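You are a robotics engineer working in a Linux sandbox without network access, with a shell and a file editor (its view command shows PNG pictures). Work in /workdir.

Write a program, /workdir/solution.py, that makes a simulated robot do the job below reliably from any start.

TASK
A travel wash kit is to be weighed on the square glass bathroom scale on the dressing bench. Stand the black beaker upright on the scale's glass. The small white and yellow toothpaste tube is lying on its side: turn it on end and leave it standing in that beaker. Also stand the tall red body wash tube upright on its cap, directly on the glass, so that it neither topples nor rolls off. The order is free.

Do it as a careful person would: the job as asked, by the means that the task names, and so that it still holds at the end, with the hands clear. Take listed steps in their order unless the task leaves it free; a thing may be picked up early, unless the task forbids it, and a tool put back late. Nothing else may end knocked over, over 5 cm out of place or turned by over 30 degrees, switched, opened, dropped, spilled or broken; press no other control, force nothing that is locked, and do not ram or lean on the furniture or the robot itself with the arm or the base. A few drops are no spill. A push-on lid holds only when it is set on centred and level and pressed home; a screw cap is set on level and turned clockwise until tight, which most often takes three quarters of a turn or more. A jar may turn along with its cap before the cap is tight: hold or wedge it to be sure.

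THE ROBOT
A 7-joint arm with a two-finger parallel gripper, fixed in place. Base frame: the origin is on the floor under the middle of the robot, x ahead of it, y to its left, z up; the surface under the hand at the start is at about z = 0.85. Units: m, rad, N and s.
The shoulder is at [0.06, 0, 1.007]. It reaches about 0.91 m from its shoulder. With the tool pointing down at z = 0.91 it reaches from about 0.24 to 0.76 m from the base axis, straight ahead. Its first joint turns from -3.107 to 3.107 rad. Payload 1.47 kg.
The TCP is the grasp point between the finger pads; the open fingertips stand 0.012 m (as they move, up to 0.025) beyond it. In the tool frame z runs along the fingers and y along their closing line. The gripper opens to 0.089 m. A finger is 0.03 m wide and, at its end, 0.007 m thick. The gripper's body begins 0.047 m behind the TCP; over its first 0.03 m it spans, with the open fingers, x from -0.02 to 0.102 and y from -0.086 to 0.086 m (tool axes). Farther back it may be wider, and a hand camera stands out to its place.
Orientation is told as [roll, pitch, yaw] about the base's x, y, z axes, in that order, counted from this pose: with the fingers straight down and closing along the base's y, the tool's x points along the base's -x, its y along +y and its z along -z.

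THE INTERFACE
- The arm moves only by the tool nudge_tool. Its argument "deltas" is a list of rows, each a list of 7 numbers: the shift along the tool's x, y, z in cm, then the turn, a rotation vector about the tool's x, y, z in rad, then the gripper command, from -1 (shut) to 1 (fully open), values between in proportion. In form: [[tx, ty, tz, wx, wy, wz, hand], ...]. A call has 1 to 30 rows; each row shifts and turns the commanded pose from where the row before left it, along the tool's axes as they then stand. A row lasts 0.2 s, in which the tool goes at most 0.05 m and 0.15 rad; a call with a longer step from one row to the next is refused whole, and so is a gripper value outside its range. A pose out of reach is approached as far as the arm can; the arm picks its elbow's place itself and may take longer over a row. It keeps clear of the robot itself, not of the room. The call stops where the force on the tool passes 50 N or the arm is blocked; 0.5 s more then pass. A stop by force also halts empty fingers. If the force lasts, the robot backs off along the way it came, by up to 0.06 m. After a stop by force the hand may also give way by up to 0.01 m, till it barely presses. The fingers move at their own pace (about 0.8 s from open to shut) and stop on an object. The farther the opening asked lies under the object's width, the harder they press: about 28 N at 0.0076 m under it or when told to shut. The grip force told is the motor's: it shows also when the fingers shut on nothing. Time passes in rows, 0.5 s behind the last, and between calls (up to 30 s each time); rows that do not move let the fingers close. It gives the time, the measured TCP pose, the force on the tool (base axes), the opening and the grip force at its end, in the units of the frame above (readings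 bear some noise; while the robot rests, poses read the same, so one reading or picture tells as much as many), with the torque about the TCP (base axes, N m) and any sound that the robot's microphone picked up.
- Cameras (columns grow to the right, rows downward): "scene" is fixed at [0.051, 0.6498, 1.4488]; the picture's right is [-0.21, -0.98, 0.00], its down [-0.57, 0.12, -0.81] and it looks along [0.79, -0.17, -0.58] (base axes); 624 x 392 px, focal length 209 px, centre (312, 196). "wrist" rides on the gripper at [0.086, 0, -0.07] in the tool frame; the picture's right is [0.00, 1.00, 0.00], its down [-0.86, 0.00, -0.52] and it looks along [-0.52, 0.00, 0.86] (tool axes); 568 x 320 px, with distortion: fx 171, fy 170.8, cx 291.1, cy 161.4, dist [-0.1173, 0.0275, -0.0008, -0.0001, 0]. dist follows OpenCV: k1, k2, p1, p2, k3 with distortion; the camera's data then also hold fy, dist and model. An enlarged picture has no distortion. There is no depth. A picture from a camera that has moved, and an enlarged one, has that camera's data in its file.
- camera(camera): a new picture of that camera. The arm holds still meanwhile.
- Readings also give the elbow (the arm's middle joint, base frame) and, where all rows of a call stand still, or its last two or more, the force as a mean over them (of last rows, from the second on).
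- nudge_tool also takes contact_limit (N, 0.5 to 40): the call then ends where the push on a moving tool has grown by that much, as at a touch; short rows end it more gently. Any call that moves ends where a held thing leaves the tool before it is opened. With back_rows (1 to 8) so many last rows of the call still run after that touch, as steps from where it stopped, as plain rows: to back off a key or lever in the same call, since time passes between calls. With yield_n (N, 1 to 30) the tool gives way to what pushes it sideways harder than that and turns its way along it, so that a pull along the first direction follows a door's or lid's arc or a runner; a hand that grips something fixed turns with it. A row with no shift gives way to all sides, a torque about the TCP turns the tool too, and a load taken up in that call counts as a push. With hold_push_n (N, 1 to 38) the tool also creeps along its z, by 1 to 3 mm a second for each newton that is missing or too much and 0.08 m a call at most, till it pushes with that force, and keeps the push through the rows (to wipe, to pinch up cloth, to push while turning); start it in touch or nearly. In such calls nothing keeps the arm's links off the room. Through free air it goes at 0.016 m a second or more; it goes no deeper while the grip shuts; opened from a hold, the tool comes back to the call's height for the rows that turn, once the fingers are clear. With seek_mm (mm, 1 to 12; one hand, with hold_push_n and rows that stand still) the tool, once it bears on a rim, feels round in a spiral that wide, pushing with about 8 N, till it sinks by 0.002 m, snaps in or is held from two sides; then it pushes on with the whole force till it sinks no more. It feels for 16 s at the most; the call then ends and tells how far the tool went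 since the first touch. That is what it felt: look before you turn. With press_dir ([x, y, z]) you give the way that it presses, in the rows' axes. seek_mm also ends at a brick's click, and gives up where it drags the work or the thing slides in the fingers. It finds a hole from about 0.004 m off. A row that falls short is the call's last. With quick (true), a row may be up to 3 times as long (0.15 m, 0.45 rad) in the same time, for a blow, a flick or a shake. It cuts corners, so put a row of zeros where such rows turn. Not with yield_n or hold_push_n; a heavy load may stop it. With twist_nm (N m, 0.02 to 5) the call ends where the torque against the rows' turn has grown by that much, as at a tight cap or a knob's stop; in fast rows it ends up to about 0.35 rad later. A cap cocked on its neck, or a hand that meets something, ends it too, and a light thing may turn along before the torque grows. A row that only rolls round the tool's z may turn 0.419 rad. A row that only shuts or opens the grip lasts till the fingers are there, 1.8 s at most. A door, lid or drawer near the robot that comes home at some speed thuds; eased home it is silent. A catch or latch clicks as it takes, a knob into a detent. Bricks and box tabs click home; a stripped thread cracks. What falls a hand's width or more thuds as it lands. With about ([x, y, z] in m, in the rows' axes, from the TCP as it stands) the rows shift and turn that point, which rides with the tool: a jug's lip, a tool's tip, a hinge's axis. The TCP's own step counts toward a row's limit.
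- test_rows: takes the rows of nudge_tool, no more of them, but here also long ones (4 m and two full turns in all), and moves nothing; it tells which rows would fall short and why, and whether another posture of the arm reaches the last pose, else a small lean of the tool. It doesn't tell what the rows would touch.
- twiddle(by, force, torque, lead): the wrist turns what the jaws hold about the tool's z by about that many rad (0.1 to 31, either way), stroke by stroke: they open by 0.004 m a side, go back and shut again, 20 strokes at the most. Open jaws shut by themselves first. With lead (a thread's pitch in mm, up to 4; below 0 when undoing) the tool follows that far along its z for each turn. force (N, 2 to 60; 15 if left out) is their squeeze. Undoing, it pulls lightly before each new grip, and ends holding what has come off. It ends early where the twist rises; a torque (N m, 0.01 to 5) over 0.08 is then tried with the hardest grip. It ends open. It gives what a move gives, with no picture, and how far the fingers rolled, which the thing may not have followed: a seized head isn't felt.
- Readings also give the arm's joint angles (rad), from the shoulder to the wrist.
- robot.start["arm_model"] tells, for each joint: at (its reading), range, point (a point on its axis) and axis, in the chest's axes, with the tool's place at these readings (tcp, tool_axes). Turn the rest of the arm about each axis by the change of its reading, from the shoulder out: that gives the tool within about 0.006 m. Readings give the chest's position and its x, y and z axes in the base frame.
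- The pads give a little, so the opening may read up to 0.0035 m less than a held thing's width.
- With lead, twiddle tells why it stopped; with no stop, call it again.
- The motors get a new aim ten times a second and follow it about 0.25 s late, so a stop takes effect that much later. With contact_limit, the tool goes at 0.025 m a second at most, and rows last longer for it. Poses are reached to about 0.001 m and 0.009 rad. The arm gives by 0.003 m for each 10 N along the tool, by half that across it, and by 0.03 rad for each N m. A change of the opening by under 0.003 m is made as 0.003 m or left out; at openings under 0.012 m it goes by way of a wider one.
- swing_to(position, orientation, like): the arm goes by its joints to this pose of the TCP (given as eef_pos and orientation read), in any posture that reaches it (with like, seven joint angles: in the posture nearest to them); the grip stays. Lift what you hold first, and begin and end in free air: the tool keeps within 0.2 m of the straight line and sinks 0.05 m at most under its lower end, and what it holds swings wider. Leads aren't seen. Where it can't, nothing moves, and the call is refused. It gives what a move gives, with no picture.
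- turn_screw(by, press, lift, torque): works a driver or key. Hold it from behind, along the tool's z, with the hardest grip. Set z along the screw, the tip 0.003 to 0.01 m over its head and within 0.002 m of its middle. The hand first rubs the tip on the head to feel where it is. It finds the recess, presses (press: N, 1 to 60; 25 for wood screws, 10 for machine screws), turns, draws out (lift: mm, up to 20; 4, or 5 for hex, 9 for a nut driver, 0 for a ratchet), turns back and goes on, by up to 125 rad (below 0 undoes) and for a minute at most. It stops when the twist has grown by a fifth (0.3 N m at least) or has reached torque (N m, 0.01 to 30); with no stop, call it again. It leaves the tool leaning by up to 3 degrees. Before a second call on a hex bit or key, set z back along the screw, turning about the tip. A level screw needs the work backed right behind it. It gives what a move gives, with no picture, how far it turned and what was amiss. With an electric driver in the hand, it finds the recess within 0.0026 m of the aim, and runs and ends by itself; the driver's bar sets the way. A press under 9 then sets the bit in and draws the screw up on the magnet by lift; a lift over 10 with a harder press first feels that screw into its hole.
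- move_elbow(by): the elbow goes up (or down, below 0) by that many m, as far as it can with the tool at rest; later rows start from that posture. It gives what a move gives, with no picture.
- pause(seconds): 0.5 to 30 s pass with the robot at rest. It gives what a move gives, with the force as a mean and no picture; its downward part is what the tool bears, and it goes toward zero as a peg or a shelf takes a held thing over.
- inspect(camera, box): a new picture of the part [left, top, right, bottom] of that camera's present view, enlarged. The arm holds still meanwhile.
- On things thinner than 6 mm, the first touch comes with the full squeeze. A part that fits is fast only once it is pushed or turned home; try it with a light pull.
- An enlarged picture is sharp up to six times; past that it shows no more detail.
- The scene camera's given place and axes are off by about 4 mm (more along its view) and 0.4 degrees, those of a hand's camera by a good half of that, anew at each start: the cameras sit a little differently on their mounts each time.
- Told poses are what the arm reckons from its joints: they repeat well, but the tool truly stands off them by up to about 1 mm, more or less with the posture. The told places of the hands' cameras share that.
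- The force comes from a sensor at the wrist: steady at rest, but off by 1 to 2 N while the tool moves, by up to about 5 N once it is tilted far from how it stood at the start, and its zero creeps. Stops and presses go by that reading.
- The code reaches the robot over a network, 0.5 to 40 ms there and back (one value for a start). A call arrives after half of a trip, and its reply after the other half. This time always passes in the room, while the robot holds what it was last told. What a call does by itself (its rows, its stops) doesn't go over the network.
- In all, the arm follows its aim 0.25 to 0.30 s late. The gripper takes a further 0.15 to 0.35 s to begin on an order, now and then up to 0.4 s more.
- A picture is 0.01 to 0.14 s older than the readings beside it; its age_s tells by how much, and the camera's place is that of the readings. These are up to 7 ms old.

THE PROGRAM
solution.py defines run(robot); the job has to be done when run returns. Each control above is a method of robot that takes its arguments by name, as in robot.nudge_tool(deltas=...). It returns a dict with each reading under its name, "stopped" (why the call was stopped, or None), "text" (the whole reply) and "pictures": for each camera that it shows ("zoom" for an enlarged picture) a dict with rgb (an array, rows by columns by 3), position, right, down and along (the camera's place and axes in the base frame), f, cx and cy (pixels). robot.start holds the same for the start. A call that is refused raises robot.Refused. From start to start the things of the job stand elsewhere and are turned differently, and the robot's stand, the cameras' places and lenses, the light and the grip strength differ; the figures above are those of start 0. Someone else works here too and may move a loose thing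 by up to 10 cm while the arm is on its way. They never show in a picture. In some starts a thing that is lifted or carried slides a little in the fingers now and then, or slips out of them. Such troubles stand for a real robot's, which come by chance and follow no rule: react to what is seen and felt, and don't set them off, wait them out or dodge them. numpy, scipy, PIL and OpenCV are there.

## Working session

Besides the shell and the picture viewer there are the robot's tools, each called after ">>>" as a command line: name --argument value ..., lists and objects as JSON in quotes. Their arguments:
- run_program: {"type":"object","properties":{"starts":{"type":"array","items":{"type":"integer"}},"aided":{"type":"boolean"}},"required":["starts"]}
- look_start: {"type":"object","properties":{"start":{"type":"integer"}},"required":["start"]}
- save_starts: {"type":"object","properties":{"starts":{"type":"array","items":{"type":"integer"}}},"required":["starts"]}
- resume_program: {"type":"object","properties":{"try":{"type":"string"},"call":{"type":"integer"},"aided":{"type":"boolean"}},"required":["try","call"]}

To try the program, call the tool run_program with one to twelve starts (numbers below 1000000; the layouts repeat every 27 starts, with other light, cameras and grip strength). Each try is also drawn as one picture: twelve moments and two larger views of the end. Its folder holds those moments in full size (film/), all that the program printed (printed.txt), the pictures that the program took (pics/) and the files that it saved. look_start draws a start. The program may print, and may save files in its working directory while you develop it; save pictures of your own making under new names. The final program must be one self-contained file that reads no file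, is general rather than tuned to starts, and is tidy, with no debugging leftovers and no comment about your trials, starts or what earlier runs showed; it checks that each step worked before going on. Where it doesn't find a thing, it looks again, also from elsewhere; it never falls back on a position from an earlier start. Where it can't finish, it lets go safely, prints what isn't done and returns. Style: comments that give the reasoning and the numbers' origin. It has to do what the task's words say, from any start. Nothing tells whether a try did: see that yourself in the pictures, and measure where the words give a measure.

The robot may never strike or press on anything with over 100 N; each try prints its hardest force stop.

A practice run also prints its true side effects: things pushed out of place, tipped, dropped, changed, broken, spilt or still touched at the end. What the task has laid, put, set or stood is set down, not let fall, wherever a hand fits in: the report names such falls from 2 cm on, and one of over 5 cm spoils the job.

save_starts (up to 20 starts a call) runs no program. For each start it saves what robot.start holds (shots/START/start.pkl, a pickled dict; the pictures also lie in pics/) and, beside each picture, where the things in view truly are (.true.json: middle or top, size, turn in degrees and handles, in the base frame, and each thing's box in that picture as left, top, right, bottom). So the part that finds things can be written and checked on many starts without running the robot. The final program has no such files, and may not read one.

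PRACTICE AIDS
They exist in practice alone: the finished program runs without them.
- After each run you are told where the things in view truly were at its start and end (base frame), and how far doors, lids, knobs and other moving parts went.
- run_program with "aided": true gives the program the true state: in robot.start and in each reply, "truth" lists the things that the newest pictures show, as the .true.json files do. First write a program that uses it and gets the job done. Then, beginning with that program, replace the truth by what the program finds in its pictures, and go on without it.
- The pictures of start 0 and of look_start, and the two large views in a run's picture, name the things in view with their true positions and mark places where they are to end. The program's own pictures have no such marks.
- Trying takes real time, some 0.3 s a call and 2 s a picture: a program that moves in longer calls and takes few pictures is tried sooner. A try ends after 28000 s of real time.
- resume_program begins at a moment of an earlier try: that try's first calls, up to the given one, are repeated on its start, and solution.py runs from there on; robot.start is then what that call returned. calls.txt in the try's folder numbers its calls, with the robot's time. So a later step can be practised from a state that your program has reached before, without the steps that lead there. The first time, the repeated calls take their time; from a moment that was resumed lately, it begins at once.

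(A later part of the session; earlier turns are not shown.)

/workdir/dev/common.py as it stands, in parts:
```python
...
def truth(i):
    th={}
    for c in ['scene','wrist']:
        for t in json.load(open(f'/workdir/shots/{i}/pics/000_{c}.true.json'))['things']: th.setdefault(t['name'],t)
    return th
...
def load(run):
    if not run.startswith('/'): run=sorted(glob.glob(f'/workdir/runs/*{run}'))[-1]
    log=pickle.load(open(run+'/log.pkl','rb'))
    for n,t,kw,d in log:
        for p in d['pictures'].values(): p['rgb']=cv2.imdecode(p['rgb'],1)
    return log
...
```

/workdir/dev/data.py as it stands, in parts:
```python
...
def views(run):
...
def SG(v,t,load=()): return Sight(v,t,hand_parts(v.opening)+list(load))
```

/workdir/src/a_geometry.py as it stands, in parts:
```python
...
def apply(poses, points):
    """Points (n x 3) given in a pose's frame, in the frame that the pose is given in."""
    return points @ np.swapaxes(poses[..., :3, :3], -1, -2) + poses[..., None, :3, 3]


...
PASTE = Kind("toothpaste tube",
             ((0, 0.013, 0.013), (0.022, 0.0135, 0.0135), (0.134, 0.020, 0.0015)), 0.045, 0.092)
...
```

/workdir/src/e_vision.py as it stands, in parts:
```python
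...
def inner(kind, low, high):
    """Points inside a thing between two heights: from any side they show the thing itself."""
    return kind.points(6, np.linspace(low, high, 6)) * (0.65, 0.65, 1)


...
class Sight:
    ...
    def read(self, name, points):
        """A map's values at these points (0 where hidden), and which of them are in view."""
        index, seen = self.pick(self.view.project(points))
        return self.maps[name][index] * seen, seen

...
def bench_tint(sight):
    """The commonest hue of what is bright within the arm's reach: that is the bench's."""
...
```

```bash
cd /workdir && cat src/a_geometry.py src/b_arm.py
```

```text
"""Weigh a travel wash kit: beaker on the scale, toothpaste in the beaker, body wash beside it.

The program works in rounds. Each round it looks at the bench with the hand's camera, takes the
first thing that is not as it should be, plans a grasp and a set-down that the arm can reach
without touching anything else, and carries that out, looking again before it grips and before it
lets go. A thing that was moved, dropped or knocked over is simply found anew in the next round.

Poses are 4 x 4 matrices in the base frame; units are m, rad and N.
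"""
from dataclasses import dataclass, field, replace
from itertools import product

import cv2
import numpy as np
from scipy.spatial.transform import Rotation

X, Y, Z = np.eye(3)
DEG = np.pi / 180


class Setback(Exception):
    """A step did not go as planned; the job goes on with a new look."""


# --------------------------------------------------------------------------------------------
# Poses
# --------------------------------------------------------------------------------------------

def pose(rotation=np.eye(3), position=(0, 0, 0)):
    rotation, position = np.asarray(rotation), np.asarray(position)
    result = np.zeros(np.broadcast_shapes(rotation.shape[:-2], position.shape[:-1]) + (4, 4))
    result[..., :3, :3], result[..., :3, 3], result[..., 3, 3] = rotation, position, 1
    return result


def turn(axis, angle):
    """The pose that turns by an angle (or by each of many) about a unit axis."""
    cross = np.cross(np.eye(3), axis)
    angle = np.asarray(angle, float)[..., None, None]
    return pose(np.eye(3) + np.sin(angle) * cross + (1 - np.cos(angle)) * (cross @ cross))


def shift(offset):
    return pose(position=offset)


def inverse(poses):
    return np.linalg.inv(poses)


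def apply(poses, points):
    """Points (n x 3) given in a pose's frame, in the frame that the pose is given in."""
    return points @ np.swapaxes(poses[..., :3, :3], -1, -2) + poses[..., None, :3, 3]


def rotation_vector(poses):
    return Rotation.from_matrix(poses[..., :3, :3]).as_rotvec()


def apart(first, second):
    """Distance and angle between two poses."""
    step = inverse(first) @ second
    return np.linalg.norm(step[:3, 3]), np.linalg.norm(rotation_vector(step))


def unit(vectors):
    return vectors / (np.linalg.norm(vectors, axis=-1, keepdims=True) + 1e-12)


def level(angle):
    """The horizontal unit vector at this heading."""
    return np.stack([np.cos(angle), np.sin(angle), np.zeros_like(angle)], -1)


def heading(vector):
    return np.arctan2(vector[..., 1], vector[..., 0])


def box_distance(overshoot):
    """Signed distance to a box, from how far a point lies beyond each pair of its faces."""
    return np.linalg.norm(np.maximum(overshoot, 0), axis=-1) + np.minimum(overshoot.max(-1), 0)


# --------------------------------------------------------------------------------------------
# The things of the job and the room
# --------------------------------------------------------------------------------------------

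BENCH_Z = 0.85              # from the task
GLASS_Z = BENCH_Z + 0.025   # the scale is 25 mm high
SCALE_HALF = 0.1375         # half the side of its glass
DISPLAY_AT = 0.099          # the display's middle, from the glass's middle along the scale's x
DISPLAY_HALF = (0.015, 0.036)
BEAKER_FLOOR = 0.005        # thickness of the beaker's bottom


@dataclass(frozen=True)
class Kind:
    """A thing's shape: elliptic rings along its z, which rises from the middle of its foot.

    A tube's foot is its cap, and its flat crimped end runs along its x. The sizes were measured
    in enlarged pictures.
    """
    name: str
    rings: tuple        # (height, half width along x, half thickness along y)
    balance: float      # height of the centre of mass
    hold_from: float    # the fingers stay above this height, to have room when it is stood down

    @property
    def length(self):
        return self.rings[-1][0]

    @property
    def radius(self):
        return max(ring[1] for ring in self.rings)

    @property
    def middle(self):
        return np.array([[0, 0, self.length / 2]])

    @property
    def centre(self):
        return np.array([[0, 0, self.balance]])

    def section(self, height):
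        rings = np.array(self.rings)
        return np.interp(height, rings[:, 0], rings[:, 1]), np.interp(height, rings[:, 0], rings[:, 2])

    def points(self, around=12, heights=None):
        """Points on the surface, ring by ring."""
        heights = np.array([ring[0] for ring in self.rings] if heights is None else heights)[:, None]
        angles = np.arange(around) * 2 * np.pi / around
        wide, thick = self.section(heights)
        return np.stack(np.broadcast_arrays(wide * np.cos(angles), thick * np.sin(angles), heights),
                        -1).reshape(-1, 3)


BEAKER = Kind("beaker", ((0, 0.0243, 0.0243), (0.095, 0.030, 0.030)), 0.042, 0.046)
# Standing on the beaker's floor, the toothpaste is level with the rim 0.090 m above its cap.
PASTE = Kind("toothpaste tube",
             ((0, 0.013, 0.013), (0.022, 0.0135, 0.0135), (0.134, 0.020, 0.0015)), 0.045, 0.092)
WASH = Kind("body wash tube",
            ((0, 0.0248, 0.0248), (0.025, 0.0255, 0.0255), (0.203, 0.0373, 0.001)), 0.078, 0.080)
KINDS = (BEAKER, PASTE, WASH)   # also the order of work: the tall tube comes last, out of the way


def upright(thing):
    """Whether a thing's axis is nearer to standing than to lying."""
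    return thing[2, 2] > 0.7


def is_near(kind, first, second, distance):
    """Whether two poses of a thing differ by less than a distance and 10 degrees."""
    moved = np.linalg.norm(apply(first, kind.centre) - apply(second, kind.centre))
    axis = 2 if kind is BEAKER else 0       # the beaker is round
    return moved < distance and abs(first[:3, axis] @ second[:3, axis]) > np.cos(10 * DEG)


@dataclass
class World:
    """What has been seen so far."""
    bench: np.ndarray = None    # on the bench's front edge; x runs to the wall, y to the left
    scale: np.ndarray = None    # the middle of the glass; x runs to the display
    things: dict = field(default_factory=dict)
    failed: list = field(default_factory=list)  # the tool's poses at which a grasp has failed

    def without(self, kind):
        return replace(self, things={k: v for k, v in self.things.items() if k is not kind})

    def beaker_is_filled(self):
        beaker, paste = self.things.get(BEAKER), self.things.get(PASTE)
        return (beaker is not None and paste is not None and upright(beaker) and upright(paste)
                and np.linalg.norm((paste - beaker)[:2, 3]) < BEAKER.radius)

    def inside_glass(self, points):
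        """How far the points lie inside the glass's outline (below 0 outside)."""
        return SCALE_HALF - np.abs(apply(inverse(self.scale), points)[..., :2]).max(-1)

    def stands_on_glass(self, kind):
        """Whether a thing is upright with its whole foot on the glass and 0.01 m to spare."""
        thing = self.things.get(kind)
        return (thing is not None and upright(thing)
                and self.inside_glass(thing[None, :3, 3])[0] > kind.rings[0][1] + 0.01)

    def ground(self, points):
        """Height of what a thing would rest on at these points."""
        if self.scale is None:
            return np.full(points.shape[:-1], BENCH_Z)
        return np.where(self.inside_glass(points) > 0, GLASS_Z, BENCH_Z)

    def standing(self, spots, yaws):
        """Poses of things that stand at these spots (n x 2 or more) with these headings."""
        feet = np.column_stack([spots[:, :2], np.zeros(len(spots))])
        return shift(feet + self.ground(feet)[:, None] * Z) @ turn(Z, yaws)

    def lying(self, kind, spots, yaws):
        """Poses of a thing that lies with its centre of mass over these spots and its y up.

        Its top end has these headings, and it slopes so that the centre of mass is lowest: a tube
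        rests on its cap and its crimp, or across the scale's edge.
        """
        along = np.linspace(0, kind.length, 21) - kind.balance
        centres = np.column_stack([spots[:, :2], np.zeros(len(spots))])
        least = (self.ground(centres[:, None] + along[:, None] * level(yaws)[:, None])
                 + kind.section(along + kind.balance)[1])
        slopes = np.linspace(-0.4, 0.4, 81)
        heights = np.stack([(least - slope * along).max(1) for slope in slopes], 1)
        centres[:, 2] = heights.min(1)
        return (shift(centres) @ turn(Z, yaws) @ turn(Y, -np.arctan(slopes[heights.argmin(1)]))
                @ pose(np.column_stack([Y, Z, X]), -kind.balance * X))

    def depth(self, points):
        """How far the points lie behind the bench's front edge."""
        return apply(inverse(self.bench), points)[..., 0]

    def distance(self, points):
        """From the points to the nearest obstacle."""
        height = points[..., 2] - BENCH_Z
        if self.bench is None or self.scale is None:
            return height - WASH.length - 0.03      # the tall tube may stand anywhere
        found = [height]
        in_scale = np.abs(apply(inverse(self.scale), points))
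        found.append(box_distance(np.stack(
            [in_scale[..., 0] - SCALE_HALF, in_scale[..., 1] - SCALE_HALF, points[..., 2] - GLASS_Z], -1)))
        # The front 0.29 m of the bench is working space. Behind it lie small things, then come
        # appliances, then the wall with its cabinet; a mirror and a jug stand at the two ends.
        # Each is a block of (depth from, left of the scale from, to, height), measured in pictures.
        depth, left, _ = np.moveaxis(apply(inverse(self.bench), points), -1, 0)
        left = left - (inverse(self.bench) @ self.scale)[1, 3]
        for start, right_end, left_end, top in ((0.295, -2, 2, 0.035), (0.31, 0.22, 2, 0.09),
                                                (0.46, -2, 2, 0.22), (0.62, -2, 2, 2.0),
                                                (0.29, -2, -0.58, 0.36), (0.33, 0.65, 2, 0.36)):
            found.append(box_distance(np.stack(
                [start - depth, np.maximum(right_end - left, left - left_end), height - top], -1)))
        for kind, thing in self.things.items():
            local = apply(inverse(thing), points)
            wide, thick = kind.section(local[..., 2])
            thick = np.maximum(thick, 0.6 * wide)
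            spread = np.hypot(local[..., 0], local[..., 1]) + 1e-9
            outline = spread / np.hypot(local[..., 0] / wide + 1e-9, local[..., 1] / thick)
            found.append(box_distance(np.stack(
                [spread - outline, np.abs(local[..., 2] - kind.length / 2) - kind.length / 2], -1)))
        return np.min(found, 0)


# --------------------------------------------------------------------------------------------
# The arm's geometry
# --------------------------------------------------------------------------------------------

# robot.start["arm_model"], turned back to zero readings: the joints' axes are z, y, z, y, z, y, z,
# and each lies at this offset from the one before.
LINKS = np.array([[0.06, 0, 1.007], [0, 0, 0], [0, 0, 0.293], [0.0525, 0, 0],
                  [-0.0775, 0, 0.3425], [0, 0, 0], [-0.076, 0, 0.097]])
LAST_LINK_TO_TOOL = pose(np.diag([-1.0, -1, 1]), (0, 0, 0.1498))
SHOULDER = LINKS[0]
TOOL_DOWN = pose(np.diag([-1.0, 1, -1]))    # the pose that orientations are counted from
MAST = np.array([-0.105, 0.17])             # the upright pole on the robot's stand

# Only elbow-up postures well inside the joints' ranges are used. There the arm's own choice of
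# posture stays close to the planned one. The elbow is straight at 0.4, the wrist at 0.
JOINT_LOW = np.array([-2.4, -1.2, -0.9, 0.76, -2.3, 0.35, -2.75])
JOINT_HIGH = np.array([2.4, 1.3, 0.9, 2.7, 2.3, 2.9, 2.75])

FULL_OPENING = 0.089
FINGER_HALF_WIDTH = 0.015
FINGER_THICKNESS = 0.007

# Balls that cover the links with some room to spare: (link, x, y, z in its frame, radius).
ARM_BALLS = np.array([
    [2, 0, 0, -0.10, 0.085], [3, 0, 0, 0, 0.115], [3, -0.0775, 0, 0.08, 0.09],
    [3, -0.0775, 0, 0.17, 0.075], [3, -0.0775, 0, 0.26, 0.085], [5, 0, 0, 0, 0.10],
    [5, -0.076, 0, 0, 0.07], [5, -0.076, 0, 0.06, 0.055]])


def fingertip(opening):
    """How far the fingertips stand beyond the TCP.

    They swing on 55 mm links, from 0.012 m when open to 0.025 m at the most (from the task).
    """
    sideways = 0.0355 - (FULL_OPENING - opening) / 2
    return np.sqrt(0.055 ** 2 - sideways ** 2) - 0.030


def fingertip_corners(opening):
    return np.array([[x, y * (opening / 2 + FINGER_THICKNESS), fingertip(opening)]
                     for x in (-FINGER_HALF_WIDTH, FINGER_HALF_WIDTH) for y in (-1, 1)])


def hand_balls(opening):
    """Balls (x, y, z, radius) that cover the camera, the gripper's body and the fingers."""
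    tip, side = fingertip(opening), opening / 2
    balls = [[0.088, 0, -0.072, 0.028], [0.06, 0, -0.105, 0.02],
             [0, 0, -0.105, 0.066], [0, 0, -0.15, 0.055]]
    for y in (-1, 1):
        balls += [[0, y * 0.03, -0.07, 0.028],
                  [0, y * (side + 0.022), tip - 0.068, 0.023],
                  [0, y * (side + 0.008), tip - 0.042, 0.017]]
        balls += [[x, y * (side + 0.004), tip - back, 0.004]
                  for x in (-0.011, 0.011) for back in (0.004, 0.018)]
    return np.array(balls)


def link_poses(joints):
    """For n postures, the poses of the seven links and of the tool (n x 8 x 4 x 4)."""
    poses, current = [], np.eye(4)
    for index in range(7):
        current = current @ shift(LINKS[index]) @ turn(Y if index % 2 else Z, joints[:, index])
        poses.append(current)
    return np.stack(poses + [current @ LAST_LINK_TO_TOOL], 1)


def azimuth(position):
    return heading(position - SHOULDER)


def solve(targets, seeds=None):
    """Postures for n tool poses by damped least squares, and which of them are usable."""
    if seeds is None:
        seeds = np.tile([0, 0, 0, 1.7, 0, 1.3, 0], (len(targets), 1))
        seeds[:, 0] = azimuth(targets[:, :3, 3] - 0.2 * targets[:, :3, 2])
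        roll = inverse(link_poses(seeds)[:, 7]) @ targets
        seeds[:, 6] = np.arctan2(roll[:, 1, 0] - roll[:, 0, 1], roll[:, 0, 0] + roll[:, 1, 1])
    joints = np.array(seeds, float)
    lever = 0.3     # weighs an error of angle against one of position
    for step in range(30):
        links = link_poses(joints)
        tool = links[:, 7]
        miss = np.hstack([targets[:, :3, 3] - tool[:, :3, 3],
                          lever * rotation_vector(targets @ inverse(tool))])
        axes = np.stack([links[:, index, :3, 1 if index % 2 else 2] for index in range(7)], 1)
        columns = np.concatenate([np.cross(axes, tool[:, None, :3, 3] - links[:, :7, :3, 3]),
                                  lever * axes], 2)
        rows = np.swapaxes(columns, 1, 2)
        # The spare freedom is spent on keeping the third joint at 0, which holds the elbow up.
        pull = np.zeros_like(joints)
        pull[:, 2] = -0.5 * joints[:, 2] * (step < 24)
        weights = np.linalg.solve(rows @ columns + 1e-4 * np.eye(6),
                                  miss[..., None] - rows @ pull[..., None])
        change = (columns @ weights)[..., 0] + pull
        joints += change * np.minimum(1, 0.4 / (np.abs(change).max(1, keepdims=True) + 1e-9))
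        joints[:, 3] = np.maximum(joints[:, 3], 0.6)
        joints[:, 6] = (joints[:, 6] + np.pi) % (2 * np.pi) - np.pi
    in_range = ((joints > JOINT_LOW) & (joints < JOINT_HIGH)).all(1)
    return joints, in_range & (np.linalg.norm(miss, axis=1) < 5e-4)


def strain(joints):
    """A cost that grows as a posture comes within 0.6 rad of the bounds."""
    room = np.minimum(joints - JOINT_LOW, JOINT_HIGH - joints)
    return (np.maximum(1 - room / 0.6, 0) ** 2).sum(-1) + 0.15 * np.abs(joints[..., 4])


def clearance(world, joints, opening, load=None):
    """For n postures, the least room round the arm, the hand and the points of what it holds."""
    links = link_poses(joints)
    hand = hand_balls(opening)
    arm = np.concatenate([apply(links[:, int(ball[0])], ball[None, 1:4]) for ball in ARM_BALLS], 1)
    centres = np.concatenate([arm, apply(links[:, 7], hand[:, :3])], 1)
    radii = np.concatenate([ARM_BALLS[:, 4], hand[:, 3]])
    if load is not None:
        centres = np.concatenate([centres, apply(links[:, 7], load)], 1)
        radii = np.concatenate([radii, np.full(len(load), 0.006)])
    room = np.minimum(world.distance(centres), np.linalg.norm(centres[..., :2] - MAST, axis=-1) - 0.03)
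    # From the wrist on, the arm could also meet its own column and shoulder.
    above = np.maximum(centres[:, 5:, 2] - SHOULDER[2], 0)
    column = np.hypot(np.linalg.norm(centres[:, 5:, :2] - SHOULDER[:2], axis=-1), above) - 0.11
    room[:, 5:] = np.minimum(room[:, 5:], column)
    return (room - radii).min(1)
```

```bash
cd /workdir && cat src/c_plan.py
```

```text
# --------------------------------------------------------------------------------------------
# Planning
# --------------------------------------------------------------------------------------------

TIP_CLEARANCE = 0.001   # under the fingertips: what the arm may be off by
CARRY_Z = GLASS_Z + 0.024   # a carried thing's lowest point: clear of the scale even after a slide
STAND_OFF = 0.08        # back along the tool, from where it looks at what it is about to take


@dataclass
class Grasp:
    tool: np.ndarray    # the tool's pose in the thing's frame
    width: float        # of the thing between the fingers
    gap: float          # the opening to come in and to leave with
    cost: float


@dataclass
class Goals:
    """Poses that a thing may be set down in."""
    poses: np.ndarray
    costs: np.ndarray
    hover: float        # how far above them it arrives
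    rim: float          # the fingertips stay this far above the goal's lowest point
    final: bool         # False where it is only put down to be taken up again


@dataclass
class Plan:
    grasp: Grasp
    goals: Goals
    start: np.ndarray   # the posture at the stand-off


def standing_grasps(kind):
    """From above, leaning about the closing line as far as the reach calls for."""
    grasps = []
    for degrees in range(0, 360, 15 if kind is BEAKER else 90):
        # A tube is best pinched by its flat faces; across the crimp there is little room to spare.
        flat = kind is not BEAKER and degrees % 180 == 0
        for lean in np.array([0, 12, -12, 24, -24, 36, -36, 48]) * DEG:
            # The thing's top stays 0.015 m or more from the gripper's body.
            depth = (min(0.030 if flat else 0.022, kind.length - kind.hold_from - 0.025)
                     - 0.012 * abs(np.sin(lean)))
            wide, thick = kind.section(kind.length - depth - (0.025 if flat else 0))
            width = 2 * (thick if flat else max(wide, kind.section(kind.length)[0]))
            tool = shift((kind.length - depth) * Z) @ turn(Z, degrees * DEG) @ turn(Y, lean) @ TOOL_DOWN
            grasps.append(Grasp(tool, width, min(width + 0.04, FULL_OPENING),
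                                abs(lean) + (0 if flat or kind is BEAKER else 1.5)))
    return grasps


def overlap(kind, tool, width):
    """How far inside the pads' outline a thing is touched, on the worse of its two sides."""
    heights = np.linspace(0, kind.length, 100)
    halves = np.column_stack(kind.section(heights))
    outermost = halves * unit(halves * tool[:2, 1])
    depths = []
    for side in (-1, 1):
        x, _, z = apply(inverse(tool), np.column_stack([side * outermost, heights])).T
        depths.append(np.minimum(fingertip(width) - z, FINGER_HALF_WIDTH - np.abs(x)).max())
    return min(depths)


def lying_grasps(kind, thing, world, to_stand):
    """Across a lying thing, whose y points up.

    To stand it up, the tool takes its top end and points towards its foot by some 35 degrees:
    after the quarter turn it then points down by as much. To lay it elsewhere, any lean will do.
    """
    if to_stand:
        leans, places = (35, 45, 25, 15), (kind.hold_from,)
    else:
        leans, places = (0, 15, -15, 30, -30, 45, -45), kind.balance + np.array([-0.015, -0.035, 0.01, 0.035])
    grasps = []
    for lowest in places:
        width = 2 * kind.section(lowest + 0.03)[0]
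        gap = min(width + 0.024, FULL_OPENING)
        for camera_side, lean, roll in product((-1, 1), np.array(leans) * DEG, np.array([0, 1, -1, 2, -2]) * 8 * DEG):
            tool = turn(Z, roll) @ turn(X, lean) @ pose(np.column_stack([camera_side * Z, -camera_side * X, -Y]))
            out = turn(Z, roll)[:3, 1]
            shut = apply(tool, fingertip_corners(width))
            # The fingertips reach 0.02 m past the axis, or just to the ground: the toothpaste's end
            # is only 3 mm above it, and the arm's error of 1 mm presses with no more than 3 N.
            tool = shift((lowest - shut[:, 2].min()) * Z - ((shut @ out).min() + 0.02) * out) @ tool
            corners = apply(thing @ tool, np.vstack([fingertip_corners(w) for w in (width, gap)]))
            short = max((world.ground(corners) - corners[:, 2]).max(), 0)
            tool = shift(short / (thing[2, :3] @ out) * out) @ tool
            inside = overlap(kind, tool, width)
            if inside > 0.0012:
                cost = abs(lean - 35 * DEG) if to_stand else abs(lean) + 20 * abs(lowest - places[0])
                grasps.append(Grasp(tool, width, gap, cost + 4 * abs(roll) + 100 * max(0.008 - inside, 0)))
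    return grasps


def glass_goals(kind, world):
    """Upright on the glass, off the display and a hand's width from the other thing."""
    steps = np.arange(-3, 4) * 0.025
    local = np.array([[x, y, 0] for x in steps for y in steps])
    off_display = box_distance(np.abs(local[:, :2] - (DISPLAY_AT, 0)) - DISPLAY_HALF) > 0.04
    spots = apply(world.scale, local[off_display])
    # The beaker belongs on the right half and the tall tube on the left, 0.13 m apart, or the
    # other way round if that is where the tube comes from: then neither path crosses the other.
    left = world.bench[:3, 1]
    if WASH in world.things and (world.things[WASH][:3, 3] - world.scale[:3, 3]) @ left < -0.02:
        left = -left
    wished = world.scale[:3, 3] + 0.065 * left * (-1 if kind is BEAKER else 1)
    costs = 10 * np.linalg.norm(spots - wished, axis=1)
    costs += 20 * np.maximum(0.09 - world.depth(spots), 0)      # the glass may overhang the bench
    other = world.things.get(WASH if kind is BEAKER else BEAKER)
    if other is not None and upright(other):
        costs += 40 * np.maximum(0.125 - np.linalg.norm((spots - other[:3, 3])[:, :2], axis=1), 0)
    body = spots[:, None] + kind.points() + 0.03 * Z
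    costs[world.without(kind).distance(body).min(1) < 0.02] = np.inf
    best = [index for index in np.argsort(costs)[:8] if np.isfinite(costs[index])]
    return Goals(*spun(spots[best], costs[best]), CARRY_Z - GLASS_Z, 0, True)


def beaker_goals(world):
    """On the beaker's floor, arriving 0.02 m above its rim."""
    spot = world.things[BEAKER][:3, 3] + BEAKER_FLOOR * Z
    rim = BEAKER.length - BEAKER_FLOOR
    return Goals(*spun(spot[None], np.zeros(1)), rim + 0.02, rim + 0.001, True)


def spun(spots, costs):
    """Upright poses at these spots, in steps of 15 degrees about the vertical, and their costs."""
    turns = turn(Z, np.arange(24) * 15 * DEG)
    return (shift(spots)[:, None] @ turns).reshape(-1, 4, 4), np.repeat(costs, len(turns))


def with_yaws(spots, yaws):
    """Rows of (x, y, yaw) for each of these spots with each of these yaws."""
    return np.column_stack([np.repeat(spots[:, :2], len(yaws), 0), np.tile(yaws, len(spots))])


def laying_goals(kind, world):
    """Lying on a free part of the bench or the glass, with the top end towards the robot."""
    middle = (inverse(world.bench) @ world.scale)[1, 3]
    local = [[depth, middle + left, 0] for depth in (0.11, 0.15, 0.19)
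             for left in np.arange(-12, 13) * 0.04]
    values = with_yaws(apply(world.bench, np.array(local)), np.arange(24) * 15 * DEG)
    poses = world.lying(kind, values, values[:, 2])
    # The thing, with 0.03 m round it for the fingers, lies all on one level and clear of the rest.
    outline = np.array([[x, 0, z] for x in np.array([-1, 0, 1]) * (kind.radius + 0.03)
                        for z in np.linspace(-0.02, kind.length + 0.03, 7)])
    points = apply(poses, outline)
    ground = world.ground(points)
    points[..., 2] = ground + 0.03
    free = ((np.ptp(ground, axis=1) == 0) & (world.depth(points).min(1) > 0.02)
            & (world.without(kind).distance(points).min(1) > 0.012))
    # It is stood up most easily when it lies askew to the arm, its top end some 0.55 m out.
    top = apply(poses, 2 * kind.middle)[:, 0]
    outward = np.sum(poses[:, :3, 2] * level(azimuth(top)), 1)
    reach = np.linalg.norm((top - SHOULDER)[:, :2], axis=1)
    costs = (1.5 * np.abs(outward + 0.7) + 5 * np.abs(reach - 0.55)
             + 2 * np.linalg.norm(top - world.things[kind][:3, 3], axis=1))
    best = [index for index in np.argsort(costs) if free[index] and outward[index] < 0.3][:150]
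    return Goals(poses[best], costs[best], 0.025, 0, False)


def reachable(world, tools, opening, seeds=None):
    """Postures for these tool poses, and their costs: infinite where they can't be had."""
    joints, usable = solve(tools, seeds)
    usable &= clearance(world, joints, opening) > 0
    return joints, np.where(usable, strain(joints), np.inf)


def lift_of(world, kind):
    """How far a thing is first raised straight up."""
    if kind is PASTE and world.beaker_is_filled():
        return BEAKER.length + 0.015
    return max(CARRY_Z - apply(world.things[kind], kind.points())[:, 2].min(), 0.012)


def carry_path(world, kind, held, start, end, opening):
    """Tool poses from one posture to another with a thing held, and a cost; None if blocked.

    The tool turns as the joints would turn it, which keeps the wrist inside its range. The thing
    goes straight over the bench and as low as the way allows, so that a slip is a short fall.
    """
    part = np.linspace(0, 1, 25)
    seeds = start + part[:, None] * (end - start)
    tools = link_poses(seeds)[:, 7]
    load = apply(held, kind.points(heights=np.linspace(0, kind.length, 6)))
    middle = apply(tools @ held, kind.middle)[:, 0]
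    lowest = apply(tools, load)[..., 2].min(1)
    track = middle[0] + part[:, None] * (middle[-1] - middle[0])
    away = np.minimum(1, np.minimum(part, 1 - part) / 0.17)
    span = np.linalg.norm((middle[-1] - middle[0])[:2])
    inward = np.clip(0.12 - world.depth(track), 0, 0.3 * span) * away   # away from the bench's edge
    track += inward[:, None] * world.bench[:3, 0]
    for extra, climb in ((0, 0.85), (0, 0.5), (0.025, 0.5), (0.06, 0.3), (0.11, 0.17), (0.2, 0.17)):
        height = lowest[0] + (lowest[-1] - lowest[0]) * np.minimum(part / climb, 1) + extra * away
        track[:, 2] = middle[:, 2] + height - lowest
        path = shift(track - middle) @ tools
        joints, usable = solve(path, seeds)
        smooth = np.abs(np.diff(joints, axis=0)).max() < 0.4
        if usable[1:].all() and smooth and clearance(world, joints, opening, load)[1:].min() > 0:
            return path, 8 * extra + 0.1 * np.abs(end - start).sum()
    return None


def fingertip_room(kind, grasp, held, goal_poses, rim):
    """How far the tool may go on below where the thing should touch down."""
    corners = apply(goal_poses @ inverse(held), fingertip_corners(grasp.width))
    bottom = apply(goal_poses, kind.points())[..., 2].min(-1)
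    return corners[..., 2].min(-1) - (bottom + rim + TIP_CLEARANCE)


def setting_tools(kind, grasp, held, goal_poses, rim):
    """The tool's poses for these goals, raised if the fingertips would come too low."""
    short = np.maximum(-fingertip_room(kind, grasp, held, goal_poses, rim), 0)
    return shift(short[..., None] * Z) @ goal_poses @ inverse(held)


def plan_set_down(world, kind, grasp, held, start, goals, tries=4):
    """The best (cost, carry path, goal) for a held thing from this posture on, or None."""
    if not len(goals.poses):
        return None
    tools = setting_tools(kind, grasp, held, goals.poses, goals.rim)
    _, costs = reachable(world, tools, grasp.gap)
    good = np.flatnonzero(np.isfinite(costs))
    if not len(good):
        return None
    above, cost_above = reachable(world, shift(goals.hover * Z) @ tools[good], grasp.width)
    _, cost_leaving = reachable(world, leaving(tools[good]), grasp.gap, above)
    costs = goals.costs[good] + (costs[good] + cost_above + cost_leaving) / 2
    order = np.argsort(costs + 0.1 * np.abs(above - start).sum(1))
    options = []
    for index in order[:tries]:
        if np.isfinite(costs[index]):
            carry = carry_path(world, kind, held, start, above[index], grasp.width)
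            if carry is not None:
                options.append((costs[index] + carry[1], carry[0], goals.poses[good[index]]))
                if carry[1] < 0.6:
                    break
    return min(options, key=lambda option: option[0], default=None)


def leaving(tools):
    """Where the hand draws back to, until the fingertips are clear of what they held."""
    return tools @ shift(-0.075 * Z)


def plan_with(world, kind, grasps, goals):
    """The cheapest grasp that can be reached and from which one of the goals can be reached."""
    thing, rest = world.things[kind], world.without(kind)
    grasps = [grasp for grasp in grasps
              if not any((np.array(apart(thing @ grasp.tool, tool)) < (0.015, 13 * DEG)).all()
                         for tool in world.failed)]
    if not grasps:
        return None
    tools = thing @ np.array([grasp.tool for grasp in grasps])
    gap = max(grasp.gap for grasp in grasps)
    at, cost_at = reachable(rest, tools, gap)
    before, cost_before = reachable(rest, tools @ shift(-STAND_OFF * Z), gap, at)
    lifted, cost_lifted = reachable(rest, shift(lift_of(world, kind) * Z) @ tools, gap, at)
    costs = np.array([grasp.cost for grasp in grasps]) + (cost_at + cost_before + cost_lifted) / 2
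    best, best_cost, found = None, np.inf, 0
    for index in np.argsort(costs)[:16]:
        if costs[index] >= best_cost or found == 3:
            break
        grasp = grasps[index]
        option = plan_set_down(rest, kind, grasp, inverse(grasp.tool), lifted[index], goals)
        if option is not None:
            found += 1
            if costs[index] + option[0] < best_cost:
                best, best_cost = Plan(grasp, goals, before[index]), costs[index] + option[0]
    return best


def plan_move(world, kind):
    """How to bring a thing to its place or, failing that, to where it can be taken up better."""
    thing = world.things[kind]
    if kind is not PASTE:
        goals = glass_goals(kind, world)
    elif world.stands_on_glass(BEAKER):
        goals = beaker_goals(world)
    else:   # out of a beaker that has to be moved
        goals = replace(glass_goals(kind, world), final=False)
    if upright(thing):
        plan = plan_with(world, kind, standing_grasps(kind), goals)
    else:
        plan = (plan_with(world, kind, lying_grasps(kind, thing, world, True), goals)
                or plan_with(world, kind, lying_grasps(kind, thing, world, False),
                             laying_goals(kind, world)))
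    if plan is None:
        world.failed.clear()    # with nothing else left, those grasps get another try
        raise Setback(f"no clear way to move the {kind.name}")
    return plan


def plan_travel(world, start, end, opening):
    """Postures that take the empty hand from one posture to another without a touch."""
    def raised(joints, angle):
        # Tipped back by more than 0.3 rad, the upper arm would come close to the mast.
        return joints - np.clip(joints[1] + 0.3, 0, angle) * np.eye(7)[1]

    def folded(joints):
        return np.array([joints[0], -0.3, 0, 1.5, 0, 1.7, joints[6]])

    routes = [[]] + [[raised(start, first), raised(end, second)]
                     for first, second in ((0, 0.25), (0.25, 0), (0.25, 0.25), (0.5, 0.5))]
    routes += [[raised(start, angle), folded(start), folded(end), raised(end, angle)]
               for angle in (0, 0.25)]
    best, best_room = None, 0
    for route in routes:
        stops = [start] + route + [end]
        joints = np.vstack([np.linspace(a, b, 30) for a, b in zip(stops, stops[1:])])
        # 0.04 m of room is wanted. Less will do close to the two ends, where the hand is near its
        # work, and for as long as the arm only gains room after it sets out.
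        tcp = link_poses(joints)[:, 7, :3, 3]
        from_ends = np.minimum(*(np.linalg.norm(tcp - tcp[index], axis=1) for index in (0, -1)))
        room = clearance(world, joints, opening)
        gaining = np.logical_and.accumulate(room > np.maximum.accumulate(room) - 0.002)
        room += np.maximum(0.04 - np.clip(min(room[0], room[-1]), 0, None) - 0.3 * from_ends, 0)
        room[gaining] = np.maximum(room[gaining], 0.04)
        if room.min() > best_room:
            best, best_room = stops, room.min()
        if best_room > 0.038:
            break
    if best is None or best_room < 0.015:
        raise Setback("no clear way for the arm")
    return best
```

```bash
cd /workdir && cat src/d_view.py src/f_hand.py dev/logger.py dev/t19.py; ls; ls tries* 2>/dev/null | tail -30
```

```text
# --------------------------------------------------------------------------------------------
# Pictures
# --------------------------------------------------------------------------------------------

class View:
    """A picture from the hand's camera, with the hand's pose and opening at the time."""

    def __init__(self, picture, tool, opening, error=(0, 0, 0)):
        self.rgb = np.asarray(picture["rgb"])
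        self.size = np.array(self.rgb.shape[1::-1])
        self.position = picture["position"] + tool[:3, :3] @ error
        self.axes = np.array([picture["right"], picture["down"], picture["along"]], float)
        self.focal = np.array([picture["f"], picture.get("fy", picture["f"])], float)
        self.centre = np.array([picture["cx"], picture["cy"]], float)
        self.distortion = np.array(picture.get("dist", np.zeros(5)), float)
        self.tool, self.opening = tool, opening

    def project(self, points):
        """Pixels of these points; what lies behind or far beside the camera lands well outside."""
        local = (points - self.position) @ self.axes.T
        flat = local[..., :2] / np.maximum(local[..., 2:], 1e-3)
        flat = flat * np.minimum(1, 4 / (np.linalg.norm(flat, axis=-1, keepdims=True) + 1e-9))
        k1, k2, p1, p2, k3 = self.distortion
        x, y = flat[..., 0], flat[..., 1]
        r2 = x * x + y * y
        radial = 1 + r2 * (k1 + r2 * (k2 + r2 * k3))
        bent = np.stack([x * radial + 2 * p1 * x * y + p2 * (r2 + 2 * x * x),
                         y * radial + p1 * (r2 + 2 * y * y) + 2 * p2 * x * y], -1)
        return bent * self.focal + self.centre

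    def contains(self, pixels, border=1):
        return ((pixels >= border) & (pixels <= self.size - 1 - border)).all(-1)

    def box_round(self, points, margin):
        """The part of the picture that shows these points with a margin (m), or None."""
        corners = np.array([[x, y, z] for x in (-1, 1) for y in (-1, 1) for z in (-1, 1)]) * margin * 0.75
        pixels = self.project((points[:, None] + corners).reshape(-1, 3))
        middle = (pixels.min(0) + pixels.max(0)) / 2
        half = np.maximum(np.ptp(pixels, axis=0) / 2, self.size / 12)   # six times at the most
        low, high = np.maximum(middle - half, 0), np.minimum(middle + half, self.size)
        return [int(v) for v in (*low, *high)] if (high - low > 20).all() else None


# --------------------------------------------------------------------------------------------
# Driving the robot
# --------------------------------------------------------------------------------------------

SHUT = 0.0
# Metres a row (0.2 s): on the way, close to things, and feeling for a touch.
GENTLE, CAREFUL, CREEP = 0.015, 0.005, 0.0012


class Hand:
    """The robot's controls in terms of poses, and its latest readings."""

    def __init__(self, robot):
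        self.robot = robot
        self.reading = robot.start
        self.asked_opening = FULL_OPENING
        self.camera_error = np.zeros(3)
        self.lens = View(robot.start["pictures"]["wrist"], self.tool, self.opening)

    @property
    def tool(self):
        rotation = Rotation.from_euler("xyz", self.reading["orientation"]).as_matrix()
        return pose(rotation, self.reading["eef_pos"]) @ TOOL_DOWN

    @property
    def joints(self):
        return np.array(self.reading["joint angles"], float)

    @property
    def opening(self):
        return float(self.reading["opening"])

    @property
    def is_holding(self):
        """Told to shut, the fingers stay apart; the thinnest hold, on the body wash, is 0.008 m."""
        return self.asked_opening == SHUT and self.opening > 0.005

    def rows(self, rows, **limits):
        """Runs rows of six numbers at the present grip; gives the reason if they were stopped."""
        grip = float(np.clip(2 * self.asked_opening / FULL_OPENING - 1, -1, 1))
        for first in range(0, len(rows), 30):
            deltas = [[*map(float, row), grip] for row in rows[first:first + 30]]
            self.reading = self.robot.nudge_tool(deltas=deltas, **limits)
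            if self.reading["stopped"]:
                return self.reading["stopped"]
        return None

    def set_opening(self, opening):
        if abs(opening - self.asked_opening) > 0.002:
            self.asked_opening = opening
            self.rows(np.zeros((1, 6)))

    def glide(self, path, pace, **limits):
        """Moves the tool through these poses in straight lines; gives the reason of a stop."""
        rows, here = [], self.tool
        for target in path:
            distance, angle = apart(here, target)
            count = int(max(distance / pace, angle / (0.02 + 4 * pace))) + 1
            spin = rotation_vector(inverse(here) @ target) / count
            advance = (target[:3, 3] - here[:3, 3]) / count
            for _ in range(count):
                rows.append([*(100 * here[:3, :3].T @ advance), *spin])
                here = shift(advance) @ here @ pose(Rotation.from_rotvec(spin).as_matrix())
        return self.rows(rows, **limits)

    def swing(self, joints):
        """Goes to a posture, in legs short enough for the arm to keep to the checked line."""
        start = self.joints
        legs = int((np.abs(joints - start) / (0.8, 0.6, 0.8, 0.9, 1.2, 1.2, 2.5)).max()) + 1
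        for stop in np.linspace(start, joints, legs + 1)[1:]:
            tool = link_poses(stop[None])[0, 7]
            orientation = Rotation.from_matrix((tool @ TOOL_DOWN)[:3, :3]).as_euler("xyz")
            try:
                self.reading = self.robot.swing_to(position=tool[:3, 3].tolist(),
                                                   orientation=orientation.tolist(), like=stop.tolist())
            except self.robot.Refused as refusal:
                raise Setback(f"the arm refused a swing: {refusal}") from refusal
            if self.reading["stopped"]:
                raise Setback(f"a swing was stopped: {self.reading['stopped']}")

    def look(self):
        picture = self.robot.camera(camera="wrist")["pictures"]["wrist"]
        self.lens = View(picture, self.tool, self.opening, self.camera_error)
        return self.lens

    def look_closely(self, points, margin):
        """An enlarged picture of these points; the whole picture if they are out of view."""
        # The camera rides on the tool, so its last picture tells where they will appear.
        box = self.lens.box_round(apply(self.lens.tool @ inverse(self.tool), points), margin)
        if box is None:
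            return self.look()
        try:
            picture = self.robot.inspect(camera="wrist", box=box)["pictures"]["zoom"]
        except self.robot.Refused:
            return self.look()
        return View(picture, self.tool, self.opening, self.camera_error)




# ---- development only ----
import pickle as _pk, time as _time, traceback as _tb
_run=run
class _Log:
    def __init__(s,r):
        s.r=r;s.start=r.start;s.Refused=r.Refused;s.log=[];s.tag='start';s.n=0;s.notes=[]
        s.note('start',{},r.start)
    def note(s,name,kw,rep):
        d={k:v for k,v in rep.items() if k not in('pictures','truth')}
        d['pictures']={c:{k:(cv2.imencode('.png',v)[1] if k=='rgb' else v) for k,v in p.items()} for c,p in rep.get('pictures',{}).items() if name!='nudge_tool'}
        d['truth']={t['name']:t for t in rep.get('truth',[]) or []}
        s.log.append((name,s.tag,kw,d))
        for line in rep.get('text','').split('\n'):
            if any(w in line for w in('leant','sound','heard','short','stopped')) and 'as much as was asked' not in line: print('  [%d] %s'%(s.n,line[:90]))
    def __getattr__(s,name):
        def call(**kw):
            try: rep=getattr(s.r,name)(**kw)
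            except s.Refused: print('  refused',name,np.round(kw.get('like',[]),2));raise
            s.n+=1;s.note(name,kw,rep);return rep
        return call
def _wrap(cls,name,L):
    f=getattr(cls,name)
    def g(self,*a,**k):
        old=L.tag;kind=[x for x in a if isinstance(x,Kind)]
        if cls is Eyes: L.tag=name+(' '+kind[0].name if kind else '')
        try: r=f(self,*a,**k)
        finally: tag=L.tag;L.tag=old
        if name=='fit': L.notes.append((L.n,'fit',tag,(r.pose,r.edges,r.colour,r.seen)))
        elif name in('find','in_beaker','recheck','in_hand','scale_unmoved','beaker_unmoved'): L.notes.append((L.n,name,tag,r))
        elif name=='search': L.notes.append((L.n,name,tag,(self.world.bench,self.world.scale,sorted(getattr(x,'name',x) for x in r))))
        return r
    setattr(cls,name,g)
def run(robot):
    np.set_printoptions(precision=3,suppress=True,linewidth=160)
    L=_Log(robot);t0=_time.time()
    for n in('search','find','in_beaker','recheck','in_hand','scale_unmoved','beaker_unmoved'): _wrap(Eyes,n,L)
    _wrap(Sight,'fit',L)
    try: globals().get('_special',_run)(L)
    except Exception: print(_tb.format_exc()[-600:])
    _pk.dump(L.log,open('log.pkl','wb'));_pk.dump(L.notes,open('notes.pkl','wb'))
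    print('real %.0fs'%(_time.time()-t0))
from data import *
R=[]
for run in sorted(glob.glob('/workdir/runs/0'+sys.argv[1]+'*')):
    if run[-2:] in('62','67','73'): continue
    notes=pickle.load(open(run+'/notes.pkl','rb'));log=pickle.load(open(run+'/log.pkl','rb'))
    T={};TT=[]
    for l in log: T=dict(T);T.update(l[3]['truth']);TT.append(T)
    for n,name,tag,r in notes:
        if name=='fit' and tag=='in_beaker' and 'toothpaste tube' in TT[n]:
            p,b=(np.array(TT[n][k]['centre']) for k in('toothpaste tube','beaker'))
            R.append((np.linalg.norm((p-b)[:2])<.025 and p[2]>b[2],run[-11:],n,r[1],r[2],r[3]))
        if name in('scale_unmoved','beaker_unmoved') and not r: print(name,run[-11:],n)
F=[r for r in R if r[0]];E=[r for r in R if not r[0]];print(len(F),len(E))
for r in sorted(F,key=lambda r:r[3]+.6*r[4])[:14]: print('filled',r[1:3],'e%.2f c%.2f s%.2f'%r[3:])
for r in sorted(E,key=lambda r:-r[3]-.6*r[4])[:8]: print('empty',r[1:3],'e%.2f c%.2f s%.2f'%r[3:])
dev
pics
runs
shots
solution.py
src
start0
v
```

```bash
cd /workdir/dev && python t19.py '[01][7890-1]' 2>&1 | tail -40; ls ../runs | tail -30; cat data.py; cat ov.py
```

```text
scale_unmoved 007_start56 41
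scale_unmoved 007_start56 85
scale_unmoved /011_start0 178
120 188
filled ('/011_start0', 96) e0.66 c0.18 s1.00
filled ('011_start18', 98) e0.75 c0.11 s1.00
filled ('011_start14', 131) e0.74 c0.19 s1.00
filled ('/011_start0', 76) e0.75 c0.18 s1.00
filled ('011_start14', 187) e0.75 c0.19 s1.00
filled ('011_start14', 197) e0.79 c0.12 s1.00
filled ('011_start14', 103) e0.75 c0.18 s1.00
filled ('011_start14', 169) e0.79 c0.14 s1.00
filled ('011_start14', 113) e0.79 c0.13 s1.00
filled ('011_start14', 141) e0.80 c0.12 s1.00
filled ('011_start18', 118) e0.78 c0.16 s1.00
filled ('011_start14', 159) e0.75 c0.22 s1.00
filled ('/011_start0', 52) e0.72 c0.28 s1.00
filled ('/011_start0', 81) e0.69 c0.38 s1.00
empty ('/011_start6', 45) e0.57 c0.79 s1.00
empty ('009_start80', 73) e0.56 c0.78 s1.00
empty ('009_start80', 35) e0.58 c0.71 s1.00
empty ('/011_start6', 87) e0.54 c0.74 s1.00
empty ('008_start60', 64) e0.59 c0.65 s1.00
empty ('009_start71', 28) e0.36 c0.96 s1.00
empty ('008_start60', 35) e0.52 c0.69 s1.00
empty ('011_start18', 181) e0.56 c0.56 s1.00
008_start62
008_start63
008_start64
008_start65
008_start66
008_start67
008_start73
008_start84
009_start68
009_start69
009_start70
009_start71
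009_start72
009_start74
009_start75
009_start76
009_start77
009_start78
009_start79
009_start80
010_start65
010_start70
010_start74
010_start76
011_start0
011_start1
011_start14
011_start18
011_start5
011_start6
from common import *
import sys,os
_a=sys.argv;sys.argv=_a[:1]
exec(''.join(open(f'/workdir/src/{n}.py').read() for n in ['a_geometry','b_arm','c_plan','d_view','e_vision'] if os.path.exists(f'/workdir/src/{n}.py')))
sys.argv=_a
np.set_printoptions(precision=3,suppress=True,linewidth=170)
EDGE=pickle.load(open('/workdir/dev/edges.pkl','rb'))
def bench_of(i): return turn(Z,{6:0,12:0,24:0,26:0,19:90}.get(i%27,45)*DEG)@shift([EDGE[i%27],0,.85])
def scale_of(t): return shift([*t['centre'][:2],GLASS_Z])@turn(Z,t['yaw']*DEG-np.pi/2)
def true_pose(kind,t,w=None):
    """resting poses only, else None"""
    c=np.array(t['centre']);y=t['yaw']*DEG
    if kind is PASTE:
        if t['tilt']<4 or t['tilt']>160:
            c=c+[0,0,-.005 if t['tilt']<4 else .005]
            return shift(c)@turn(Z,y+np.pi)@turn(Y,6*DEG)@pose(np.column_stack([Y,Z,X]),-kind.length/2*X)
        if 85<t['tilt']<100: return shift(c-kind.length/2*Z)@turn(Z,y+np.pi/2)
        return None
    if t['tilt']>5: return None
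    return shift(c-kind.length/2*Z)@turn(Z,y)
def views(run):
    log=load(run);T={}
    for i,(n,t,kw,d) in enumerate(log):
        if 'eef_pos' in d: rd=d
        T=dict(T);T.update(d['truth'])
        if n=='start':
            ce=camera_error(View(d['pictures']['wrist'],pose(Rot.from_euler('xyz',rd['orientation']).as_matrix(),rd['eef_pos'])@TOOL_DOWN,rd['opening']))
        if n in('camera','inspect'):
            tool=pose(Rot.from_euler('xyz',rd['orientation']).as_matrix(),rd['eef_pos'])@TOOL_DOWN
            v=View(list(d['pictures'].values())[0],tool,rd['opening'],ce);v.truth=T;v.seen_truth=d['truth'];v.tag=t;v.i=i;v.zoom=n=='inspect'
            yield v
def start_view(i):
    s=start(i);tool=pose(Rot.from_euler('xyz',s['orientation']).as_matrix(),s['eef_pos'])@TOOL_DOWN
    v=View(s['pictures']['wrist'],tool,s['opening']);v.truth=truth(i);v.tag='start';v.i=0;v.zoom=False;return v
def world_of(i,T):
    w=World(bench_of(i),scale_of(T['bathroom scale']))
    for k in KINDS:
        if k.name in T:
            p=true_pose(k,T[k.name])
            if p is not None: w.things[k]=p
    return w

def SG(v,t,load=()): return Sight(v,t,hand_parts(v.opening)+list(load))
# overlay of logged fits: python ov.py RUN:call,call RUN:call ...
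from data import *
from ev1 import draw
ims=[];lab=[]
for a in sys.argv[1:]:
    r,cs=a.split(':');cs=[int(c) for c in cs.split(',')]
    run=sorted(glob.glob(f'/workdir/runs/*start{r}'))[-1];notes=pickle.load(open(run+'/notes.pkl','rb'))
    for v in views(run):
        if v.i in cs:
            im=v.rgb.copy();fs=[n for n in notes if n[0]==v.i and n[1]=='fit']
            for j,n in enumerate(fs[:4]):
                k=[k for k in KINDS if k.name in n[2]]
                L=LOOKS[k[0]] if k else PASTE_END if 'in_beaker' in n[2] else GLASS
                draw(im,v,L,n[3][0],[(0,255,0),(255,0,255),(0,255,255),(255,255,0)][j])
            ims.append(im);lab.append(f'{r}:{v.i} {v.tag}')
sheet(ims,3,'/workdir/v/a.png',labels=lab)
```

```bash
cd /workdir/dev && cat > t20.py <<'EOF'
from data import *
R=[]
for run in sorted(glob.glob('/workdir/runs/0'+sys.argv[1]+'*')):
    if run[-2:] in('62','67','73'): continue
    notes=pickle.load(open(run+'/notes.pkl','rb'))
    fits={n:r for n,name,tag,r in notes if name=='fit' and tag=='in_beaker'}
    tint=None
    for v in views(run):
        if tint is None and v.tag.startswith('search') and not v.zoom: tint=bench_tint(SG(v,(0,0)))
        if v.i in fits and 'toothpaste tube' in v.truth:
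            r=fits[v.i];s=SG(v,tint)
            p,b=(np.array(v.truth[k]['centre']) for k in('toothpaste tube','beaker'))
            f=np.linalg.norm((p-b)[:2])<.025 and p[2]>b[2]
            pts=apply(r[0],inner(PASTE,0.085,0.10))
            bl,seen=s.read('black',pts)
            pts2=apply(r[0],inner(PASTE,0.10,0.13))
            bl2,seen2=s.read('black',pts2)
            R.append((f,run[-11:],v.i,r[1],r[2],bl.mean(),bl2.mean(),s.read('bright',pts)[0].mean()))
pickle.dump(R,open('t20.pkl','wb'))
F=[r for r in R if r[0]];E=[r for r in R if not r[0]];print(len(F),len(E))
for r in sorted(F,key=lambda r:-r[5])[:10]: print('filled',r[1:3],'e%.2f c%.2f bl%.2f bl2 %.2f br%.2f'%r[3:])
for r in sorted(F,key=lambda r:r[3])[:8]: print('filled',r[1:3],'e%.2f c%.2f bl%.2f bl2 %.2f br%.2f'%r[3:])
for r in sorted(E,key=lambda r:r[5])[:12]: print('empty',r[1:3],'e%.2f c%.2f bl%.2f bl2 %.2f br%.2f'%r[3:])
for r in sorted(E,key=lambda r:-r[3])[:12]: print('empty',r[1:3],'e%.2f c%.2f bl%.2f bl2 %.2f br%.2f'%r[3:])
EOF
time python t20.py '[01][7890-1]'
```

```text
120 188
filled ('011_start18', 68) e0.66 c0.95 bl0.18 bl2 0.01 br-0.52
filled ('011_start18', 118) e0.78 c0.16 bl0.11 bl2 0.01 br-0.64
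filled ('011_start14', 159) e0.75 c0.22 bl0.09 bl2 0.03 br-0.57
filled ('011_start14', 103) e0.75 c0.18 bl0.08 bl2 0.02 br-0.58
filled ('009_start71', 77) e0.64 c0.67 bl0.08 bl2 0.01 br-0.50
filled ('007_start56', 181) e0.87 c0.10 bl0.08 bl2 0.00 br-0.58
filled ('011_start14', 187) e0.75 c0.19 bl0.08 bl2 0.03 br-0.56
filled ('/011_start0', 127) e0.76 c0.58 bl0.08 bl2 0.01 br-0.56
filled ('009_start68', 170) e0.86 c0.55 bl0.08 bl2 0.01 br-0.71
filled ('007_start56', 232) e0.66 c1.00 bl0.08 bl2 0.00 br-0.46
filled ('009_start71', 77) e0.64 c0.67 bl0.08 bl2 0.01 br-0.50
filled ('007_start56', 187) e0.65 c1.00 bl0.07 bl2 0.00 br-0.48
filled ('/011_start0', 96) e0.66 c0.18 bl0.02 bl2 0.00 br-0.42
filled ('007_start56', 232) e0.66 c1.00 bl0.08 bl2 0.00 br-0.46
filled ('011_start18', 68) e0.66 c0.95 bl0.18 bl2 0.01 br-0.52
filled ('009_start71', 54) e0.68 c1.00 bl0.06 bl2 0.01 br-0.43
filled ('011_start18', 93) e0.69 c0.75 bl0.00 bl2 0.00 br-0.22
filled ('/011_start0', 81) e0.69 c0.38 bl0.04 bl2 0.00 br-0.44
empty ('008_start65', 34) e0.13 c0.00 bl0.00 bl2 0.00 br-0.00
empty ('008_start65', 43) e0.32 c0.00 bl0.00 bl2 0.00 br-0.07
empty ('009_start80', 35) e0.58 c0.71 bl0.14 bl2 0.36 br-0.68
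empty ('009_start71', 28) e0.36 c0.96 bl0.16 bl2 0.12 br-0.73
empty ('008_start60', 35) e0.52 c0.69 bl0.16 bl2 0.39 br-0.72
empty ('009_start80', 73) e0.56 c0.78 bl0.18 bl2 0.29 br-0.71
empty ('008_start60', 64) e0.59 c0.65 bl0.25 bl2 0.42 br-0.85
empty ('/011_start6', 45) e0.57 c0.79 bl0.26 bl2 0.29 br-0.79
empty ('/011_start6', 87) e0.54 c0.74 bl0.32 bl2 0.32 br-0.90
empty ('008_start66', 33) e0.45 c0.25 bl0.37 bl2 0.77 br-0.89
empty ('011_start14', 67) e0.46 c0.41 bl0.41 bl2 0.65 br-0.94
empty ('008_start59', 223) e0.41 c0.01 bl0.46 bl2 0.00 br-0.82
empty ('009_start68', 5) e0.64 c0.01 bl0.97 bl2 0.55 br-2.08
empty ('010_start70', 47) e0.59 c0.01 bl0.99 bl2 0.97 br-2.50
empty ('008_start60', 64) e0.59 c0.65 bl0.25 bl2 0.42 br-0.85
empty ('011_start18', 176) e0.59 c0.06 bl0.98 bl2 0.82 br-2.25
empty ('009_start80', 35) e0.58 c0.71 bl0.14 bl2 0.36 br-0.68
empty ('009_start77', 5) e0.58 c0.01 bl0.81 bl2 0.74 br-1.98
empty ('/011_start6', 45) e0.57 c0.79 bl0.26 bl2 0.29 br-0.79
empty ('009_start80', 73) e0.56 c0.78 bl0.18 bl2 0.29 br-0.71
empty ('010_start76', 39) e0.56 c0.01 bl1.00 bl2 0.96 br-2.24
empty ('009_start75', 52) e0.56 c0.42 bl0.50 bl2 0.65 br-1.16
empty ('011_start18', 181) e0.56 c0.56 bl0.54 bl2 0.18 br-1.14
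empty ('011_start18', 26) e0.56 c0.08 bl1.00 bl2 0.63 br-2.02
real	0m23.106s
user	0m23.162s
sys	0m0.531s
```

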